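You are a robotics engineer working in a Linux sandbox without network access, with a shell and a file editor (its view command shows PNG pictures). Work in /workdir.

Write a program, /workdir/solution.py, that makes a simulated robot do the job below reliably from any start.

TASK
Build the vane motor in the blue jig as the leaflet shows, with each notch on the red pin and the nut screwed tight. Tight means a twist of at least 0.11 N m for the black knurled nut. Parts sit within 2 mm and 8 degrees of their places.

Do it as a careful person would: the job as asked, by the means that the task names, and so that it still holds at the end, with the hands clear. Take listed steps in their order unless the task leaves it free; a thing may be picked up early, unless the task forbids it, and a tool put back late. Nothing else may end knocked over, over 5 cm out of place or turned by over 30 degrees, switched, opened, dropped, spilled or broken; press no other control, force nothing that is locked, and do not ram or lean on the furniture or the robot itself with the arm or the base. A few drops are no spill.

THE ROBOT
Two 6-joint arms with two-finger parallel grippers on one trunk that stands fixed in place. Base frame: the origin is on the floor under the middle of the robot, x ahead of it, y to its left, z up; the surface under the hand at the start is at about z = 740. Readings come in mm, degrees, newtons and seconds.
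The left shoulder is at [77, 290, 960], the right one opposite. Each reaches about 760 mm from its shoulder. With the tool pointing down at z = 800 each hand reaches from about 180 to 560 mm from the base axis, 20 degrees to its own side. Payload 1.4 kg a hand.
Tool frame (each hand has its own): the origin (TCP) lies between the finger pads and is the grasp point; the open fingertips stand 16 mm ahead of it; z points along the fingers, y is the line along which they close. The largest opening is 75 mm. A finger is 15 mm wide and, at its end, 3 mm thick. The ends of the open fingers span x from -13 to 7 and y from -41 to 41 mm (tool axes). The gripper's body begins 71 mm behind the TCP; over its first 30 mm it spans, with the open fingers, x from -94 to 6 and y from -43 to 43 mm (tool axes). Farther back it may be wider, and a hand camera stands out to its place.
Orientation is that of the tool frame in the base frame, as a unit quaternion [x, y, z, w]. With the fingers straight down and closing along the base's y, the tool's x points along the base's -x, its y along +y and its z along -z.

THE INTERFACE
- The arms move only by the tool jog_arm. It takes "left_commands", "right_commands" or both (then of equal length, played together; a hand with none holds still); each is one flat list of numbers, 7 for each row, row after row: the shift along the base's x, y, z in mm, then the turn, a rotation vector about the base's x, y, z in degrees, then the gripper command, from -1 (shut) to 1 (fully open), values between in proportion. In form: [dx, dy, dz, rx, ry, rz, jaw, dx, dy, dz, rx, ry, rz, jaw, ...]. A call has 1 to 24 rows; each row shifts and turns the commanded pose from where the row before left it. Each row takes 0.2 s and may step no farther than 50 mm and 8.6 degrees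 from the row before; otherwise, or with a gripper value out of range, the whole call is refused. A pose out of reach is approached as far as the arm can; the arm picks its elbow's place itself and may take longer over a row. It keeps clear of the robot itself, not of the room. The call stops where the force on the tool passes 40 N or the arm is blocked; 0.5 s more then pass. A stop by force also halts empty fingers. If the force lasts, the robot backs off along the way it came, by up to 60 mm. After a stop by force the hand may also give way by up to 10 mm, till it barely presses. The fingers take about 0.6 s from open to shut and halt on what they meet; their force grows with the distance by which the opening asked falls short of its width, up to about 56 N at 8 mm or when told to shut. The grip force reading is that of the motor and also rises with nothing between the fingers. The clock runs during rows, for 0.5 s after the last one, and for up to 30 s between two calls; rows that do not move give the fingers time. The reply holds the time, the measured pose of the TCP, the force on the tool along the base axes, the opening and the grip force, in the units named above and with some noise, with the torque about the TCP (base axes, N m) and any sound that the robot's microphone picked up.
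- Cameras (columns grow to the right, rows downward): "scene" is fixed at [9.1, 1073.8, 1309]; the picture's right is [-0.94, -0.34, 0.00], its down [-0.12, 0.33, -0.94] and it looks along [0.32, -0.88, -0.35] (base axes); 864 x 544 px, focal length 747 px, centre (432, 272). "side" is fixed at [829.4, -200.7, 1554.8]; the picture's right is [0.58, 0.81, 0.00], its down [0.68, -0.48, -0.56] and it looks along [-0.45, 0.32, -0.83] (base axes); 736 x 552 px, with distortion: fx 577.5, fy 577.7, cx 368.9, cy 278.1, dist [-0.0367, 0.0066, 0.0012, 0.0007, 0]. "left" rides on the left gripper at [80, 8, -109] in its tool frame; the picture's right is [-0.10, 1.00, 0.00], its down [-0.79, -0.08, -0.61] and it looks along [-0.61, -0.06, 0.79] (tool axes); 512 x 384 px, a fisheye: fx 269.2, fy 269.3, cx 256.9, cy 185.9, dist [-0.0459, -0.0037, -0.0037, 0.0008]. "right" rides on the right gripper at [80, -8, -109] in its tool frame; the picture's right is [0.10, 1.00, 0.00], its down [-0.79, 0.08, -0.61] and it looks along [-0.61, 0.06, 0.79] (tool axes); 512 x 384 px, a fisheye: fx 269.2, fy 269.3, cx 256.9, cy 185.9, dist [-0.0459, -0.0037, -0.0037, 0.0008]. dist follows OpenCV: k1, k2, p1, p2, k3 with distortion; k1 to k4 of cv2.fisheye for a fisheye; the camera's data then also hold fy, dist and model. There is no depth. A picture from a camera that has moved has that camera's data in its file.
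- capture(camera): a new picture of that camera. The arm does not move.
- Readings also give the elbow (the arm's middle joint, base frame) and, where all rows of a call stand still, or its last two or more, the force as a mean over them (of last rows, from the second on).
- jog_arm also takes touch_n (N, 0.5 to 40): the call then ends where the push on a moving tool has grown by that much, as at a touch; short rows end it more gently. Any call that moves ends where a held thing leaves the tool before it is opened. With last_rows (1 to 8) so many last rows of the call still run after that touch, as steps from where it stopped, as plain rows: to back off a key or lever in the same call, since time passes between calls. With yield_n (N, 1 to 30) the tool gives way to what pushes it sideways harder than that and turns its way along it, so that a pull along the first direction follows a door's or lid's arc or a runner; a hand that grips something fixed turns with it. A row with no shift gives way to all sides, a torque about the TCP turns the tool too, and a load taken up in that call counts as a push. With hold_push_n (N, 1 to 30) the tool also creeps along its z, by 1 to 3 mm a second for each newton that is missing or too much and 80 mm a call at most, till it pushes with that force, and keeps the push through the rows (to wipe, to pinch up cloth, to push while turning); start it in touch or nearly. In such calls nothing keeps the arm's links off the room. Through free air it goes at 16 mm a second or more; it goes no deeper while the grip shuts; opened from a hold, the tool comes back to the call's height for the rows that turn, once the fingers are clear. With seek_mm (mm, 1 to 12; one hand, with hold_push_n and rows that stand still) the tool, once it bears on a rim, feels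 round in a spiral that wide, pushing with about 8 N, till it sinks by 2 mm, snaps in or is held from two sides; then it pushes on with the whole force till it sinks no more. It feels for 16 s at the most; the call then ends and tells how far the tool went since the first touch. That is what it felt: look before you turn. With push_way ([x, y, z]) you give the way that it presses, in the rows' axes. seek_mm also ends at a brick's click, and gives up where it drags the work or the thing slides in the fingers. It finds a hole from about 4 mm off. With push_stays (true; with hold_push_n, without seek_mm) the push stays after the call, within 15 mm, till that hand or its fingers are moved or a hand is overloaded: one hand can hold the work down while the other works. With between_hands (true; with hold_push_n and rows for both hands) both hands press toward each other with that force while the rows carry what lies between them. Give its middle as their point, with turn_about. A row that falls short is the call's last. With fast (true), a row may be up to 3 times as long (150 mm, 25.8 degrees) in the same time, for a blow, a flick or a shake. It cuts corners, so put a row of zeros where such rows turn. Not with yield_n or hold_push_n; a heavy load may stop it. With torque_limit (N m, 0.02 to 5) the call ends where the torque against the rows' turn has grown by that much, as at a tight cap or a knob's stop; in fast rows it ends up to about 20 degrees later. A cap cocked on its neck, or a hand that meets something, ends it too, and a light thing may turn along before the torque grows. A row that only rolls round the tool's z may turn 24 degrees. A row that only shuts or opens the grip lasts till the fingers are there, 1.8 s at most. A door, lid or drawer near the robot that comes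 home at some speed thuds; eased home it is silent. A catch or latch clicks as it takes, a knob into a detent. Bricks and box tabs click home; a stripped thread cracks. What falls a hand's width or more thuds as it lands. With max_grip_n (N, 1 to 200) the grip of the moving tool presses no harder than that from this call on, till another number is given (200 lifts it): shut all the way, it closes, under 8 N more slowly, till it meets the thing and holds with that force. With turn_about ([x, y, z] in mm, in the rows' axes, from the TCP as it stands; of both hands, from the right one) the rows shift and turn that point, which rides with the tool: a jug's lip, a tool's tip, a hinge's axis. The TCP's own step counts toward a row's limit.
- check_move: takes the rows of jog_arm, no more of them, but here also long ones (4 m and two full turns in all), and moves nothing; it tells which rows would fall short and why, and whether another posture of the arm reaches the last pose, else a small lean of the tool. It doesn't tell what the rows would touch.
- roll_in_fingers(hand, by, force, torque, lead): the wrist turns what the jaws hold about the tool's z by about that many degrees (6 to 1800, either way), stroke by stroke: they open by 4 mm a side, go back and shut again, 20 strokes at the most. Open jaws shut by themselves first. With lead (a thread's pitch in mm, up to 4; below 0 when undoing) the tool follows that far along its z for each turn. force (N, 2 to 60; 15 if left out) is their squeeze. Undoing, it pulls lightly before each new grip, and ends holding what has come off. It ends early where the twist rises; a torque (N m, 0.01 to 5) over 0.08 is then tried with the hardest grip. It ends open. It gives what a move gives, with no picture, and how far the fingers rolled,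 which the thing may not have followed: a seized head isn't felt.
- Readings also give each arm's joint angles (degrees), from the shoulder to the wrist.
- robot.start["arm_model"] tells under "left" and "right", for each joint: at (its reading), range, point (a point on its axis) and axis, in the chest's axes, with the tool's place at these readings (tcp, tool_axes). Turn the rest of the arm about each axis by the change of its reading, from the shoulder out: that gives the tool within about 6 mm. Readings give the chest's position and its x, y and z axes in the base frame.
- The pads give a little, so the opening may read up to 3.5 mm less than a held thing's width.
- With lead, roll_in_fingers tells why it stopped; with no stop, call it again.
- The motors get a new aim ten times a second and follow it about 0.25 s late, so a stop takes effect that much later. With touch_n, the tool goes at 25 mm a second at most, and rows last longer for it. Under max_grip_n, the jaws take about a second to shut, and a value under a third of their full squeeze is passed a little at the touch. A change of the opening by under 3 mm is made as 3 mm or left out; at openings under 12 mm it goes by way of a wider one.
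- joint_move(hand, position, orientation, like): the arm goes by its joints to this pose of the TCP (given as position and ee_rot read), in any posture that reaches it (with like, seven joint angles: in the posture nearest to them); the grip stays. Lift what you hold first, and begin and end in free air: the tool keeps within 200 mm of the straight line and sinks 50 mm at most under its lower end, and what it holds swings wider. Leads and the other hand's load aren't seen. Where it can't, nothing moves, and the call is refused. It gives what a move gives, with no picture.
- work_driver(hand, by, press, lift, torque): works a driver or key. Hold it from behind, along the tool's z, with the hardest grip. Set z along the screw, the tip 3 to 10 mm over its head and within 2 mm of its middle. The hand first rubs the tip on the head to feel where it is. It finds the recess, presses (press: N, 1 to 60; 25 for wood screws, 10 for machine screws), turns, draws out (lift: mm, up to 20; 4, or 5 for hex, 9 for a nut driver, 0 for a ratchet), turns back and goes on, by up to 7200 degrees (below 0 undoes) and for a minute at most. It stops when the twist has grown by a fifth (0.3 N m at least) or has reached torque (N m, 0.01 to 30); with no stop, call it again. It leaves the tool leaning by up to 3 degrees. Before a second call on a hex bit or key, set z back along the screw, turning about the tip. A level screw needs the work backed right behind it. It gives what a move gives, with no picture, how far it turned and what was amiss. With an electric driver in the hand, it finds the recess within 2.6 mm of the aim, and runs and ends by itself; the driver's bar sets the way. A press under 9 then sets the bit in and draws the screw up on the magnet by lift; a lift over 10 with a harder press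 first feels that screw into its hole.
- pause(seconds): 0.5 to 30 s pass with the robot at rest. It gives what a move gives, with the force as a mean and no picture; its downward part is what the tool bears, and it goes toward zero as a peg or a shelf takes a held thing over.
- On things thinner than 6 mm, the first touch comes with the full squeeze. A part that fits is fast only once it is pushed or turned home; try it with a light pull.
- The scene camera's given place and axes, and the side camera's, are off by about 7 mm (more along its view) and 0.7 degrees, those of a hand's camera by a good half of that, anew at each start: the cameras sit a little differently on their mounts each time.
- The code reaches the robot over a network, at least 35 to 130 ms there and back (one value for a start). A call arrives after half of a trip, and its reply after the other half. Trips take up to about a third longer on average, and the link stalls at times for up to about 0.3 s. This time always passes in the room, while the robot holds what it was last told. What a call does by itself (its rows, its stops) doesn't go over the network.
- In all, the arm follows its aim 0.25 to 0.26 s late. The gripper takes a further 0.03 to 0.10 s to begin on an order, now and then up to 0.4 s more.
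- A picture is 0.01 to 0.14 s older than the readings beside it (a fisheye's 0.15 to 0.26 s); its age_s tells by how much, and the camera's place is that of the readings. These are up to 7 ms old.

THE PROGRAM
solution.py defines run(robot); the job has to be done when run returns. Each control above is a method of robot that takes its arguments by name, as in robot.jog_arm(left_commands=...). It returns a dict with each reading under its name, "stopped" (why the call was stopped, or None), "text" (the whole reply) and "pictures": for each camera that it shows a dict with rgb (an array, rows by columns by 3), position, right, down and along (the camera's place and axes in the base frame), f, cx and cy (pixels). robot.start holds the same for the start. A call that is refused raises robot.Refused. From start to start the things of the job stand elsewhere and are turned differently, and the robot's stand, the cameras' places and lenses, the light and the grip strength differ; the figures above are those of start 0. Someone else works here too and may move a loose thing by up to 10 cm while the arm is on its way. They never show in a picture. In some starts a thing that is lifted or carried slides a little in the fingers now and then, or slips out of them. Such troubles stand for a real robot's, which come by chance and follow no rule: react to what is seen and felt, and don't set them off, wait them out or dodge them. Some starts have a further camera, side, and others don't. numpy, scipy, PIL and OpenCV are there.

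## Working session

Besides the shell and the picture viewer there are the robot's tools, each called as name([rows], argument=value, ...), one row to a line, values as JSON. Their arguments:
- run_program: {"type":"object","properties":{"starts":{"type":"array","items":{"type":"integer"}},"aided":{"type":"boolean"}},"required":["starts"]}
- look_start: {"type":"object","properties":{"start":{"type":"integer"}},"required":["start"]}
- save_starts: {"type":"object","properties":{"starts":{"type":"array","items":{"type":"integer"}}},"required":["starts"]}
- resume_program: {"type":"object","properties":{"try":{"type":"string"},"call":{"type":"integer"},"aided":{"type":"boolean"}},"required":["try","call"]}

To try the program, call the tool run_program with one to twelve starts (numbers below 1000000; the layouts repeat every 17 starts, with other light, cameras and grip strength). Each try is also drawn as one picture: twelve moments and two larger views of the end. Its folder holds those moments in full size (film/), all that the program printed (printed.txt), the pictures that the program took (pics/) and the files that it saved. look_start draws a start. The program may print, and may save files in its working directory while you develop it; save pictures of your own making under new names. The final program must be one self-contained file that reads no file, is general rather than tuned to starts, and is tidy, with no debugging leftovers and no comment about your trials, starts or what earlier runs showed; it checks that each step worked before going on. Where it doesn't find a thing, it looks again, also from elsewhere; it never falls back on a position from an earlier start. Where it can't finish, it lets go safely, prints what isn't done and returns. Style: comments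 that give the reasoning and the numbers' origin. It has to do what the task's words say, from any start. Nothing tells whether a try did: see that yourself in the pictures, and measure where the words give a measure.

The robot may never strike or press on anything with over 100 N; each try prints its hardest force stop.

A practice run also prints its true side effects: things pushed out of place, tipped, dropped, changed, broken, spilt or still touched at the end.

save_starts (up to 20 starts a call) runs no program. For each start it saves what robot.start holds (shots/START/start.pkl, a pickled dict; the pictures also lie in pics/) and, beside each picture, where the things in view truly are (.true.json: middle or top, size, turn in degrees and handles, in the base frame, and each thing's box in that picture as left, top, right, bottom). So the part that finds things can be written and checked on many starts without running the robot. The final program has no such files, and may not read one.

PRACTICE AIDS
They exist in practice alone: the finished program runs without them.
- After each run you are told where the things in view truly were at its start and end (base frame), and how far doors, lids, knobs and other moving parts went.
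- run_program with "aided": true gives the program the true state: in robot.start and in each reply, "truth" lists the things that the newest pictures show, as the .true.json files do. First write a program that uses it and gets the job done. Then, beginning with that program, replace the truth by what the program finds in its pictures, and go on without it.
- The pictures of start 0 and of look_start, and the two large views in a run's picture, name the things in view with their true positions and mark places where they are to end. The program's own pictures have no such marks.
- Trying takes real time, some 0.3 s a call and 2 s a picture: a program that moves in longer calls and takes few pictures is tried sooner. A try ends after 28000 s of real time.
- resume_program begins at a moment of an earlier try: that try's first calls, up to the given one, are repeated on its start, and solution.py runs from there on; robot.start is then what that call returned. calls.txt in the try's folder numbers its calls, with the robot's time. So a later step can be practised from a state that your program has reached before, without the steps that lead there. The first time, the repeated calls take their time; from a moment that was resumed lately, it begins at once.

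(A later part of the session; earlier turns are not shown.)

```bash
cd /workdir && ls -la . src dev && wc -l src/*.py
```

```text
.:
total 140
drwxr-xr-x  8 agent agent  4096 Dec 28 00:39 .
drwxr-xr-x 22 root  root   4096 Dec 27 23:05 ..
-rw-r--r--  1 agent agent  1039 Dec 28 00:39 build.py
-rw-r--r--  1 agent agent   600 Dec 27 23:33 crops.py
drwxr-xr-x  2 agent agent  4096 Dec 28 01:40 dev
-rw-r--r--  1 agent agent   778 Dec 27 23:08 lay.py
-rw-r--r--  1 agent agent   801 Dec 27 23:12 mont.py
drwxr-xr-x  2 agent agent  4096 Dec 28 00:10 pics
drwxr-xr-x 22 agent agent  4096 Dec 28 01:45 runs
drwxr-xr-x 19 agent agent  4096 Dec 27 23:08 shots
-rw-r--r--  1 agent agent 88758 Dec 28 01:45 solution.py
drwxr-xr-x  2 agent agent  4096 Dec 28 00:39 src
drwxr-xr-x  3 agent agent  4096 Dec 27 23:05 start0

dev:
total 468932
drwxr-xr-x 2 agent agent      4096 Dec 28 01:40 .
drwxr-xr-x 8 agent agent      4096 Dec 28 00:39 ..
-rw-r--r-- 1 agent agent      1705 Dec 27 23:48 dims.pkl
-rw-r--r-- 1 agent agent      3825 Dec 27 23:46 eng.py
-rw-r--r-- 1 agent agent      2196 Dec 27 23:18 exp1.py
-rw-r--r-- 1 agent agent      1905 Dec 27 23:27 exp2.py
-rw-r--r-- 1 agent agent      1040 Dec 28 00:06 exp3.py
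-rw-r--r-- 1 agent agent      1253 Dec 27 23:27 expbase.py
-rw-r--r-- 1 agent agent  46382844 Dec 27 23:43 g_s0.pkl
-rw-r--r-- 1 agent agent  27463337 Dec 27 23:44 g_s5.pkl
-rw-r--r-- 1 agent agent      9368 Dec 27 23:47 geo.py
-rw-r--r-- 1 agent agent 330457800 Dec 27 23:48 geoW.pkl
-rw-r--r-- 1 agent agent      1563 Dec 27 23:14 kin.py
-rw-r--r-- 1 agent agent     40291 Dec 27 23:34 layouts.pkl
-rw-r--r-- 1 agent agent      2852 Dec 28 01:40 off.py
-rw-r--r-- 1 agent agent      1139 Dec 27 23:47 ov.py
-rw-r--r-- 1 agent agent       974 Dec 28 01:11 p1.py
-rw-r--r-- 1 agent agent       824 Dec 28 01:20 p2.py
-rw-r--r-- 1 agent agent       605 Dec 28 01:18 p3.py
-rw-r--r-- 1 agent agent       847 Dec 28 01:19 p4.py
-rw-r--r-- 1 agent agent       546 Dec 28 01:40 p5.py
-rw-r--r-- 1 agent agent      5167 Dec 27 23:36 sfm.py
-rw-r--r-- 1 agent agent  48176807 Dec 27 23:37 sfm_s0.pkl
-rw-r--r-- 1 agent agent  27483841 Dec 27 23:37 sfm_s5.pkl
-rw-r--r-- 1 agent agent      1101 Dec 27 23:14 t1.py
-rw-r--r-- 1 agent agent      2055 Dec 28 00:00 t10.py
-rw-r--r-- 1 agent agent      2512 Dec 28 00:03 t11.py
-rw-r--r-- 1 agent agent       959 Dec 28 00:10 t12.py
-rw-r--r-- 1 agent agent      1259 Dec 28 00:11 t13.py
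-rw-r--r-- 1 agent agent      2462 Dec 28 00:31 t14.py
-rw-r--r-- 1 agent agent       537 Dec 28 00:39 t15.py
-rw-r--r-- 1 agent agent       539 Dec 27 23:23 t2.py
-rw-r--r-- 1 agent agent      2095 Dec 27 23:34 t3.py
-rw-r--r-- 1 agent agent      2055 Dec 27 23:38 t4.py
-rw-r--r-- 1 agent agent      1156 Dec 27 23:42 t5.py
-rw-r--r-- 1 agent agent      1713 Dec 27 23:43 t6.py
-rw-r--r-- 1 agent agent       929 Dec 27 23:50 t7.py
-rw-r--r-- 1 agent agent       925 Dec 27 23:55 t8.py
-rw-r--r-- 1 agent agent       703 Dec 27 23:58 t9.py
-rw-r--r-- 1 agent agent      1239 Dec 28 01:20 v1.py
-rw-r--r-- 1 agent agent      1761 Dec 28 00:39 wrap.py
-rw-r--r-- 1 agent agent      1349 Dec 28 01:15 x1.py
-rw-r--r-- 1 agent agent      2285 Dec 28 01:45 x2.py
-rw-r--r-- 1 agent agent       794 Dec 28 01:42 x3.py

src:
total 92
drwxr-xr-x 2 agent agent  4096 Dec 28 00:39 .
drwxr-xr-x 8 agent agent  4096 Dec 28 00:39 ..
-rw-r--r-- 1 agent agent 12318 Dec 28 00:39 a_geometry.py
-rw-r--r-- 1 agent agent  8782 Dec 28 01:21 b_vision.py
-rw-r--r-- 1 agent agent 12645 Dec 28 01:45 c_arm.py
-rw-r--r-- 1 agent agent  9207 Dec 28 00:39 d_bench.py
-rw-r--r-- 1 agent agent  4508 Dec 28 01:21 e_plan.py
-rw-r--r-- 1 agent agent  7434 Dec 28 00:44 f_survey.py
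-rw-r--r-- 1 agent agent 10101 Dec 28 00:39 g_job.py
  285 src/a_geometry.py
  170 src/b_vision.py
  245 src/c_arm.py
  178 src/d_bench.py
   96 src/e_plan.py
  148 src/f_survey.py
  206 src/g_job.py
 1328 total
```

```bash
cd /workdir && cat src/a_geometry.py src/b_vision.py
```

```text
"""Builds the vane motor in the blue jig, part by part, as the leaflet shows.

The arms are soft and their readings are degrees off, while the parts fit
within half a millimetre. So every thing is located by fitting the edges of its
model to the hand cameras' pictures, each arm is calibrated on the fixed jig,
and the last tenths of a millimetre are left to light contact.

Lengths are in mm. Poses are 4 x 4 matrices. Angles are in radians, except for
yaws, leans and the constants, which are in degrees.
"""
import itertools

import cv2
import numpy as np

TABLE = 740.0  # height of the bench top, as the task gives it
UP = np.array([0.0, 0.0, 1.0])


class Trouble(Exception):
    """A step did not work; the text says what was seen or felt."""


# ---------------------------------------------------------------- poses

def rotation(vector):
    return cv2.Rodrigues(np.array(vector, float))[0]


def rotation_vector(matrix):
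    return cv2.Rodrigues(np.array(matrix, float))[0].ravel()


def pose(position=(0, 0, 0), axes=None):
    result = np.eye(4)
    result[:3, 3] = position
    if axes is not None:
        result[:3, :3] = axes
    return result


def upright(x, y, z, yaw=0.0):
    return pose((x, y, z), rotation(UP * np.radians(yaw)))


def inverse(frame):
    return pose(-frame[:3, 3] @ frame[:3, :3], frame[:3, :3].T)


def carry(frame, points):
    return np.asarray(points) @ frame[:3, :3].T + frame[:3, 3]


def moved(frame, twist):
    """The frame shifted by twist[:3] and turned about its origin by twist[3:]."""
    return pose(frame[:3, 3] + twist[:3], rotation(twist[3:]) @ frame[:3, :3])


def raised(frame, height):
    return pose(UP * height) @ frame


def gap(start, end):
    """The twist that moves one frame onto another."""
    return np.r_[end[:3, 3] - start[:3, 3], rotation_vector(end[:3, :3] @ start[:3, :3].T)]


def lever(offset):
    """Turns a twist about one point into the twist about a point that lies at this offset."""
    result = np.eye(6)
    result[:3, 3:] = np.cross(np.eye(3), offset).T
    return result


def yaw_of(frame):
    return np.degrees(np.arctan2(frame[1, 0] - frame[0, 1], frame[0, 0] + frame[1, 1]))


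def tilt_of(frame):
    return np.degrees(np.arccos(np.clip(frame[2, 2], -1, 1)))


def wrapped(degrees, period=360):
    return (degrees + period / 2) % period - period / 2


def ramp(value, low, high):
    """0 at low and beyond, 1 at high and beyond."""
    return np.clip((value - low) / (high - low), 0, 1)


def apart(first, second):
    """Level distance between two frames."""
    return np.linalg.norm(first[:2, 3] - second[:2, 3])


def tool_axes(yaw, lean):
    """Fingers down with their wide side toward yaw, the tips swung forward by lean."""
    return (rotation(UP * np.radians(yaw)) @ np.diag([-1.0, 1, -1])
            @ rotation([0, -np.radians(lean), 0]))


def spread(shift, turn):
    """Six standard deviations of a pose, from millimetres and degrees."""
    return np.r_[np.ones(3) * shift, np.ones(3) * np.radians(turn)]


# ---------------------------------------------------------------- models of the things

SPACING = 1.6  # between samples on an edge: 3 pixels at the fingertips


class Prism:
    """An upright column, round (size is a radius) or square-cornered (two sides)."""

    def __init__(self, size, foot, top, at=(0, 0), mode='add'):
        self.round = np.isscalar(size)
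        self.half = size if self.round else np.array(size) / 2
        self.foot, self.top, self.at, self.mode = foot, top, np.array(at, float), mode

    def holds(self, points):
        x, y, z = points[:, 0] - self.at[0], points[:, 1] - self.at[1], points[:, 2]
        if self.round:
            within = x * x + y * y < self.half ** 2
        else:
            within = (np.abs(x) < self.half[0]) & (np.abs(y) < self.half[1])
        return within & (z > self.foot) & (z < self.top)

    def levels(self):
        """Heights at which upright edges are sampled; too short ones are left out."""
        count = int((self.top - self.foot) / SPACING)
        return np.linspace(self.foot, self.top, count + 2)[1:-1] if count > 2 else []

    def edges(self):
        """Rows of a point and the normals of the two faces that meet in it."""
        if self.round:
            angles = np.linspace(0, 2 * np.pi, int(2 * np.pi * self.half / SPACING) + 4, False)
            rim = [(self.half * n, n) for n in np.c_[np.cos(angles), np.sin(angles)]]
        else:
            rim = [(self.half * (side * n + along * n[::-1]), side * n)
                   for n in np.eye(2) for side in (1, -1)
                   for along in np.linspace(-1, 1, int(2 * self.half @ n[::-1] / SPACING) + 3)[1:-1]]
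        rows = [[*(xy + self.at), z, *n, 0, *UP] for z in (self.foot, self.top) for xy, n in rim]
        if not self.round:
            rows += [[*(self.half * [x, y] + self.at), z, 1, 0, 0, 0, 1, 0]
                     for x in (1, -1) for y in (1, -1) for z in self.levels()]
        return np.array(rows)


class Shape:
    """A thing made of prisms, with its foot at z = 0 and any notch toward +x."""

    def __init__(self, name, *prisms):
        self.name, self.prisms = name, prisms
        rows = [prism.edges() for prism in prisms]
        source = np.repeat(np.arange(len(rows)), [len(row) for row in rows])
        points, first, second = np.split(np.concatenate(rows), 3, axis=1)
        self.low, self.high = points.min(0) - 0.1, points.max(0) + 0.1
        # A real edge has matter in one or three of the four quarters round it.
        quarters = sum(self.holds(points + 0.05 * (a * first + b * second)).astype(int)
                       for a in (1, -1) for b in (1, -1))
        painted = np.array([p.mode == 'paint' for p in prisms])[source] & (quarters == 2)
        real = (quarters % 2 == 1) | (painted & ~self.holds(points + 0.05 * UP))
        self.points, self.tangents = points[real], np.cross(second, first)[real]
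        self.source = source[real]
        self.radius = np.linalg.norm(self.points[:, :2], axis=1).max()
        # The outline is what shows from straight above, and so from most sides.
        self.outline = (self.tangents[:, 2] == 0) & (self.points[:, 2] > 1)
        for way in ([0.1, 0, 1], [-0.1, 0, 1], [0, 0.1, 1], [0, -0.1, 1]):
            self.outline &= ~self.hides(self.points, 1e4 * np.array(way))

    def holds(self, points):
        result = ((points > self.low) & (points < self.high)).all(-1)
        near, solid = points[result], np.zeros(result.sum(), bool)
        for prism in self.prisms:
            if prism.mode != 'paint':
                solid[prism.holds(near)] = prism.mode == 'add'
        result[result] = solid
        return result

    def covers(self, points, margin=0.0):
        """Which points lie under or over the shape, or within the margin of that."""
        xy, result = points[..., :2], False
        for prism in self.prisms:
            if prism.mode == 'add' and prism.round:
                result |= np.linalg.norm(xy - prism.at, axis=-1) < prism.half + margin
            elif prism.mode == 'add':
                result |= (np.abs(xy - prism.at) < prism.half + margin).all(-1)
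        return result

    def hides(self, points, eye):
        """Which points (in this shape's frame) it hides from the eye."""
        rays = eye - points
        rays /= np.linalg.norm(rays, axis=1)[:, None]
        steps = np.r_[0.3, 1, np.arange(2, 110, 1.7)]
        return self.holds(points[:, None] + rays[:, None] * steps[:, None]).any(1)

    def seen_from(self, eye):
        """Points, tangents and prism numbers of the edges and silhouettes in view."""
        rows = [np.c_[self.points, self.tangents, self.source]]
        for number, prism in enumerate(self.prisms):
            if prism.round and prism.mode == 'add':
                way = eye[:2] - prism.at
                opening = np.arccos(min(1, prism.half / np.linalg.norm(way)))
                for angle in np.arctan2(way[1], way[0]) + np.array([opening, -opening]):
                    xy = prism.at + prism.half * np.array([np.cos(angle), np.sin(angle)])
                    rows += [[[*xy, z, *UP, number]] for z in prism.levels()]
        rows = np.concatenate(rows)
        rows = rows[~self.hides(rows[:, :3], eye)]
        return rows[:, :3], rows[:, 3:6], rows[:, 6]


# The sizes were measured by fitting these models to pictures from many sides.
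RED_PIN = (27.74, 0)
JIG = Shape(
    'jig', Prism((89, 89), 0, 5.7), Prism((133, 23), 0, 4.7),
    Prism(4.15, 4.7, 7.4, (57, 0)), Prism(4.15, 4.7, 7.4, (-57, 0)), Prism(39.7, 5.7, 23.7),
    Prism(15.6, 19.5, 23.7, mode='cut'), Prism((9.5, 9.5), 8, 19.5, mode='cut'),
    Prism(2.3, 23.7, 64, RED_PIN),
    Prism(2.42, 23.7, 64, (-24.26, 20.55)), Prism(2.42, 23.7, 64, (-24.26, -20.55)))
BEARING = Shape('bearing', Prism(14, 0, 8), Prism(6.5, 0, 8, mode='cut'),
                Prism(11.8, 0, 8, mode='paint'), Prism(8.4, 0, 8, mode='paint'))
LOWER_PLATE = Shape('lower plate', Prism(29, 0, 10), Prism(7, 0, 10, mode='cut'),
                    Prism((8, 6.1), 0, 10, (28.6, 0), 'cut'))
UPPER_PLATE = Shape('upper plate', *LOWER_PLATE.prisms, Prism(15.6, 6, 10, mode='cut'))
CYLINDER = Shape('cylinder', Prism(29, 0, 24), Prism(22.4, 0, 24, (-2, 0), 'cut'),
                 Prism((8, 6.1), 0, 24, (28.6, 0), 'cut'))
ROTOR = Shape(
    'rotor', Prism(19.7, 26.2, 49.5),
    *(Prism((14, 4.8), 26.2, 49.5, (x, 0), 'cut') for x in (16.2, -16.2)),
    *(Prism((4.8, 14), 26.2, 49.5, (0, y), 'cut') for y in (16.2, -16.2)),
    Prism(5.9, 49.5, 62.5), Prism(3.8, 62.5, 76), Prism(5.9, 12, 26.2), Prism((8, 8), 0, 12))
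VANE = Shape('vane', Prism((10, 4), 0, 23))
NUT = Shape('nut', Prism(13.4, 5.5, 16), Prism(11.1, 0, 5.5), Prism(3.7, 0, 16, mode='cut'))
HOLDER = Shape('holder', Prism((192, 48), 0, 10.7), Prism((48, 48), 0, 32.7, (72, 0)),
               Prism(6.5, 10, 32.7, (72, 0), 'cut'))
VANE_SEATS = [upright(-80 + 34 * k, 0, 4, 90) for k in range(4)]  # in the holder's frame


class Thing:
    """A shape and where it is believed to be."""

    def __init__(self, shape, frame):
        self.shape, self.frame = shape, frame


class Fingers:
    """The gripper at one opening, in the tool frame, as measured in its own pictures."""

    DEPTHS = [-16, 0, 8, 12, 20, 35, 52]                 # behind the TCP
    THICK = [2.8, 5.6, 6.9, 7.7, 11.05, 17.2, 24.5]
    BACK = [-6, -21, -29, -33, -41, -60, -96]            # the wide side's edge
    FRONT = 7                                            # the flat side, toward the camera

    def __init__(self, opening):
        self.half = opening / 2

    def corners(self, side):
        return np.array([[x, side * (self.half + y), -depth]
                         for depth, thick, back in zip(self.DEPTHS, self.THICK, self.BACK)
                         for x, y in ((self.FRONT, 0), (self.FRONT, thick), (back, 0))])

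    def clearance(self, points):
        """About how far the nearest of the points is from fingers, body and camera."""
        x, y, depth = points[:, 0], np.abs(points[:, 1]) - self.half, -points[:, 2]
        finger = np.max([x - self.FRONT, 0.7 * (np.interp(depth, self.DEPTHS, self.BACK) - x),
                         -y, y - np.interp(depth, self.DEPTHS, self.THICK), -16 - depth], axis=0)
        body = np.max([50 - depth, x - 10, -98 - x, y + self.half - 65], axis=0)
        camera = (np.abs((points - [87, 0, -118]) @ rotation([0, -0.66, 0])) - [24, 26, 14]).max(1)
        return min(finger.min(), body.min(), camera.min())

    def seen_from(self, eye):
        """The silhouettes: the flat side's outer edge, the inner face's far edge, the tip."""
        rows = []
        for side in (1, -1):
            outer = np.arange(-14.5, 42, 1.5)
            outer = np.c_[0 * outer + self.FRONT,
                          side * (self.half + np.interp(outer, self.DEPTHS, self.THICK)), -outer]
            inner = np.linspace([-12, side * (self.half + 0.7), 11], [-40, side * (self.half + 0.7), -30], 25)
            tip = np.linspace([7, side * (self.half + 1.2), 16], [7, side * (self.half + 1.8), 16], 8)
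            rows += [np.c_[line, np.gradient(line, axis=0)] for line in (outer, inner, tip)]
        rows = np.concatenate(rows)
        return rows[:, :3], rows[:, 3:] / np.linalg.norm(rows[:, 3:], axis=1)[:, None], 0 * rows[:, 0]


# ---------------------------------------------------------------- pictures

def sample(image, pixels, kind=cv2.INTER_LINEAR):
    """The image at a two-dimensional array of pixel positions; zero outside it."""
    return cv2.remap(image, pixels.astype(np.float32), None, kind)


def edge_field(image, blur):
    """Per pixel the cosine and sine of twice the gradient's angle, faded where it is weak."""
    smooth = cv2.GaussianBlur(image, (0, 0), blur)
    dx, dy = (cv2.Sobel(smooth, cv2.CV_32F, *order, scale=1 / 8) for order in ((1, 0), (0, 1)))
    xx, yy, xy = (dx * dx).sum(2), (dy * dy).sum(2), (dx * dy).sum(2)
    return np.dstack([xx - yy, 2 * xy]) / (xx + yy + 12)[..., None]


class Picture:
    """One picture of a hand camera. Its place follows the arm's newest calibration."""

    def __init__(self, arm, data):
        self.arm, self.lens = arm, data
        self.rgb = data['rgb'].astype(np.float32)
        self.joints = arm.joints
        self.fingers = Fingers(arm.opening)
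        self.edges = edge_field(self.rgb, 0.9)
        self.free = self.free_part()
        self.locate()

    def locate(self):
        self.tool = self.arm.truly(self.joints)
        self.camera = self.tool @ self.arm.eye()

    def free_part(self):
        """1 where neither the gripper (all rows from 268 on) nor the lens's rim shows."""
        rows, columns = np.indices(self.rgb.shape[:2])
        hidden = (rows > 268) | (np.hypot(columns - self.lens['cx'], rows - self.lens['cy']) > 262)
        hidden = hidden.astype(np.uint8)
        for side in (1, -1):
            corners = self.through_lens(carry(inverse(self.arm.eye()), self.fingers.corners(side)))
            for k in range(0, len(corners) - 3, 3):
                cv2.fillConvexPoly(hidden, cv2.convexHull(np.int32(corners[k:k + 6].round())), 1)
        hidden[[0, -1]] = hidden[:, [0, -1]] = 1
        return 1 - cv2.dilate(hidden, np.ones((5, 5))).astype(np.float32)

    def through_lens(self, points):
        radius = np.hypot(points[..., 0], points[..., 1]) + 1e-9
        angle = np.minimum(np.arctan2(radius, points[..., 2]), 1.4)
        scale = angle * np.polyval([*self.lens['dist'][::-1], 1], angle * angle) / radius
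        return np.stack([self.lens['f'] * scale * points[..., 0] + self.lens['cx'],
                         self.lens['fy'] * scale * points[..., 1] + self.lens['cy']], -1)

    def project(self, points):
        return self.through_lens(carry(inverse(self.camera), points))

    def shows(self, points):
        return sample(self.free, self.project(points)[None])[0] > 0.9

    def colours(self, points):
        return sample(self.rgb, self.project(points)[None])[0]

    def across(self, points, tangents):
        """Pixels of edge points, the edges' normals there, and the pixels per mm along them."""
        pixels = self.project(points)
        along = (self.project(points + 0.01 * tangents) - pixels) / 0.01
        length = np.linalg.norm(along, axis=1) + 1e-9
        return pixels, along[:, ::-1] * [1, -1] / length[:, None], length

    def nearest_edges(self, pixels, normals, reach):
        """How far along each normal the likeliest edge lies, and how strong it is."""
        steps = np.arange(-reach - 1, reach + 1.01, 0.5)
        line = pixels[:, None] + normals[:, None] * steps[:, None]
        profile = sum(sample(self.rgb, line + k * normals[:, None, ::-1] * [1, -1], cv2.INTER_CUBIC)
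                      for k in (-1, 0, 1)) / 3
        change = (profile[:, 3:] - profile[:, :-3]) / 1.5
        slope = np.linalg.norm(change, axis=2)
        before, peak, after = slope[:, :-2], slope[:, 1:-1], slope[:, 2:]
        strength = np.where((peak > before) & (peak >= after) & (peak > 3.5), peak, 0)
        offset = steps[1:-4] + 0.75 + np.clip(
            0.25 * (before - after) / np.minimum(before - 2 * peak + after, -1e-6), -0.5, 0.5)
        # The lens spreads the brighter side over the darker one by up to a quarter pixel.
        offset += 0.17 * np.sign(change.sum(2))[:, 1:-1] * np.minimum(strength / 40, 1.5)
        merit = strength / (strength + 10) * np.exp(-0.5 * (offset / (0.6 * reach)) ** 2)
        best = np.arange(len(pixels)), merit.argmax(1)
        return offset[best], strength[best]


def camera_frame(data):
    axes = np.array([data['right'], data['down'], data['along']]).T
    return pose(data['position'], rotation(rotation_vector(axes)))


def usable_edges(shape, frame, picture, blockers):
    """The shape's edge samples that nothing hides and no neighbouring edge blurs."""
    eye = picture.camera[:3, 3]
    points, tangents, source = shape.seen_from(carry(inverse(frame), eye))
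    world = carry(frame, points)
    good = picture.shows(world) | isinstance(shape, Fingers)
    for thing in blockers:
        if good.any():
            local = inverse(thing.frame)
            good[good] = ~thing.shape.hides(carry(local, world[good]), carry(local, eye))
    pixels, normals, length = picture.across(world[good], tangents[good] @ frame[:3, :3].T)
    aside = np.abs(normals @ pixels.T - (normals * pixels).sum(1)[:, None])
    close = np.linalg.norm(pixels[:, None] - pixels, axis=2) ** 2 - aside ** 2 < 1.6 ** 2
    good[good] = ~(close & (aside > 0.7) & (aside < 2.8)).any(1) & (length > 0.3)
    return points[good], tangents[good], source[good]


class Fit:
    """Pulls a shape from a guessed pose onto the edges in some pictures.

    doubt holds the guess's six standard deviations along the given axes. The
    results are frame, information (of the pictures alone, for one pixel of
    noise), count of samples, and support, the share of them that found an edge.
    """

    def __init__(self, shape, guess, pictures, doubt, axes=np.eye(3), blockers=(), reach=4):
        turn = np.kron(np.eye(2), axes)
        prior = turn @ np.diag(1 / doubt ** 2) @ turn.T
        self.frame = guess
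        for number, pixels in enumerate((reach, reach, 3, 2, 2)):
            if number % 2 == 0:
                edges = [usable_edges(shape, self.frame, p, blockers) for p in pictures]
            rows = [self.measure(p, *e, pixels) for p, e in zip(pictures, edges) if len(e[0])]
            rows = np.concatenate(rows) if rows else np.zeros((0, 9))
            slopes, offset, strength, self.source = rows[:, :6], *rows[:, 6:].T
            twist = np.zeros(6)
            for width in (0.5 * pixels, 0.3 * pixels, 0.2 * pixels):
                weight = strength / (strength + 15) / (1 + ((offset - slopes @ twist) / width) ** 2)
                self.information = slopes.T * weight @ slopes
                twist = np.linalg.solve(self.information + prior,
                                        slopes.T @ (weight * offset) + prior @ gap(self.frame, guess))
            self.frame = moved(self.frame, twist)
        self.found = (strength > 0) & (np.abs(offset - slopes @ twist) < 0.8)
        self.count = len(rows)
        self.support = self.found.sum() / (self.count + 5)

    def measure(self, picture, points, tangents, source, reach):
        world = carry(self.frame, points)
        pixels, normals, _ = picture.across(world, tangents @ self.frame[:3, :3].T)
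        slopes = np.stack([((picture.project(world + 0.01 * way) - pixels) * normals).sum(1) / 0.01
                           for way in np.eye(3)], 1)
        return np.column_stack([slopes, np.cross(world - self.frame[:3, 3], slopes),
                                *picture.nearest_edges(pixels, normals, reach), source])

    def support_of(self, prism):
        own = self.source == prism
        return self.found[own].sum() / (own.sum() + 3)


def search(shape, guess, pictures, span, step, yaws=(0,), most=120):
    """Poses round the guess, one for each yaw, the best match of the outline first."""
    line = np.linspace(-span, span, 2 * int(span / step) + 1)
    shifts = np.stack(np.meshgrid(line, line, [0]), -1).reshape(-1, 3)
    chosen = np.flatnonzero(shape.outline)[::shape.outline.sum() // most + 1]
    results = []
    for yaw in yaws:
        frame = guess @ upright(0, 0, 0, yaw)
        points = carry(frame, shape.points[chosen])
        match, count = 0, len(chosen) / 4  # a glimpse of a few samples is not a match
        for picture in pictures:
            x, y = picture.across(points, shape.tangents[chosen] @ frame[:3, :3].T)[1].T
            pixels = picture.project(points + shifts[:, None])
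            free = sample(picture.free, pixels)
            agreement = (sample(picture.edges, pixels) * np.c_[x * x - y * y, 2 * x * y]).sum(2)
            match, count = match + (agreement * free).sum(1), count + free.sum(1)
        score = match / count
        results.append((score.max(), pose(shifts[score.argmax()]) @ frame))
    return [frame for _, frame in sorted(results, key=lambda result: -result[0])]
```

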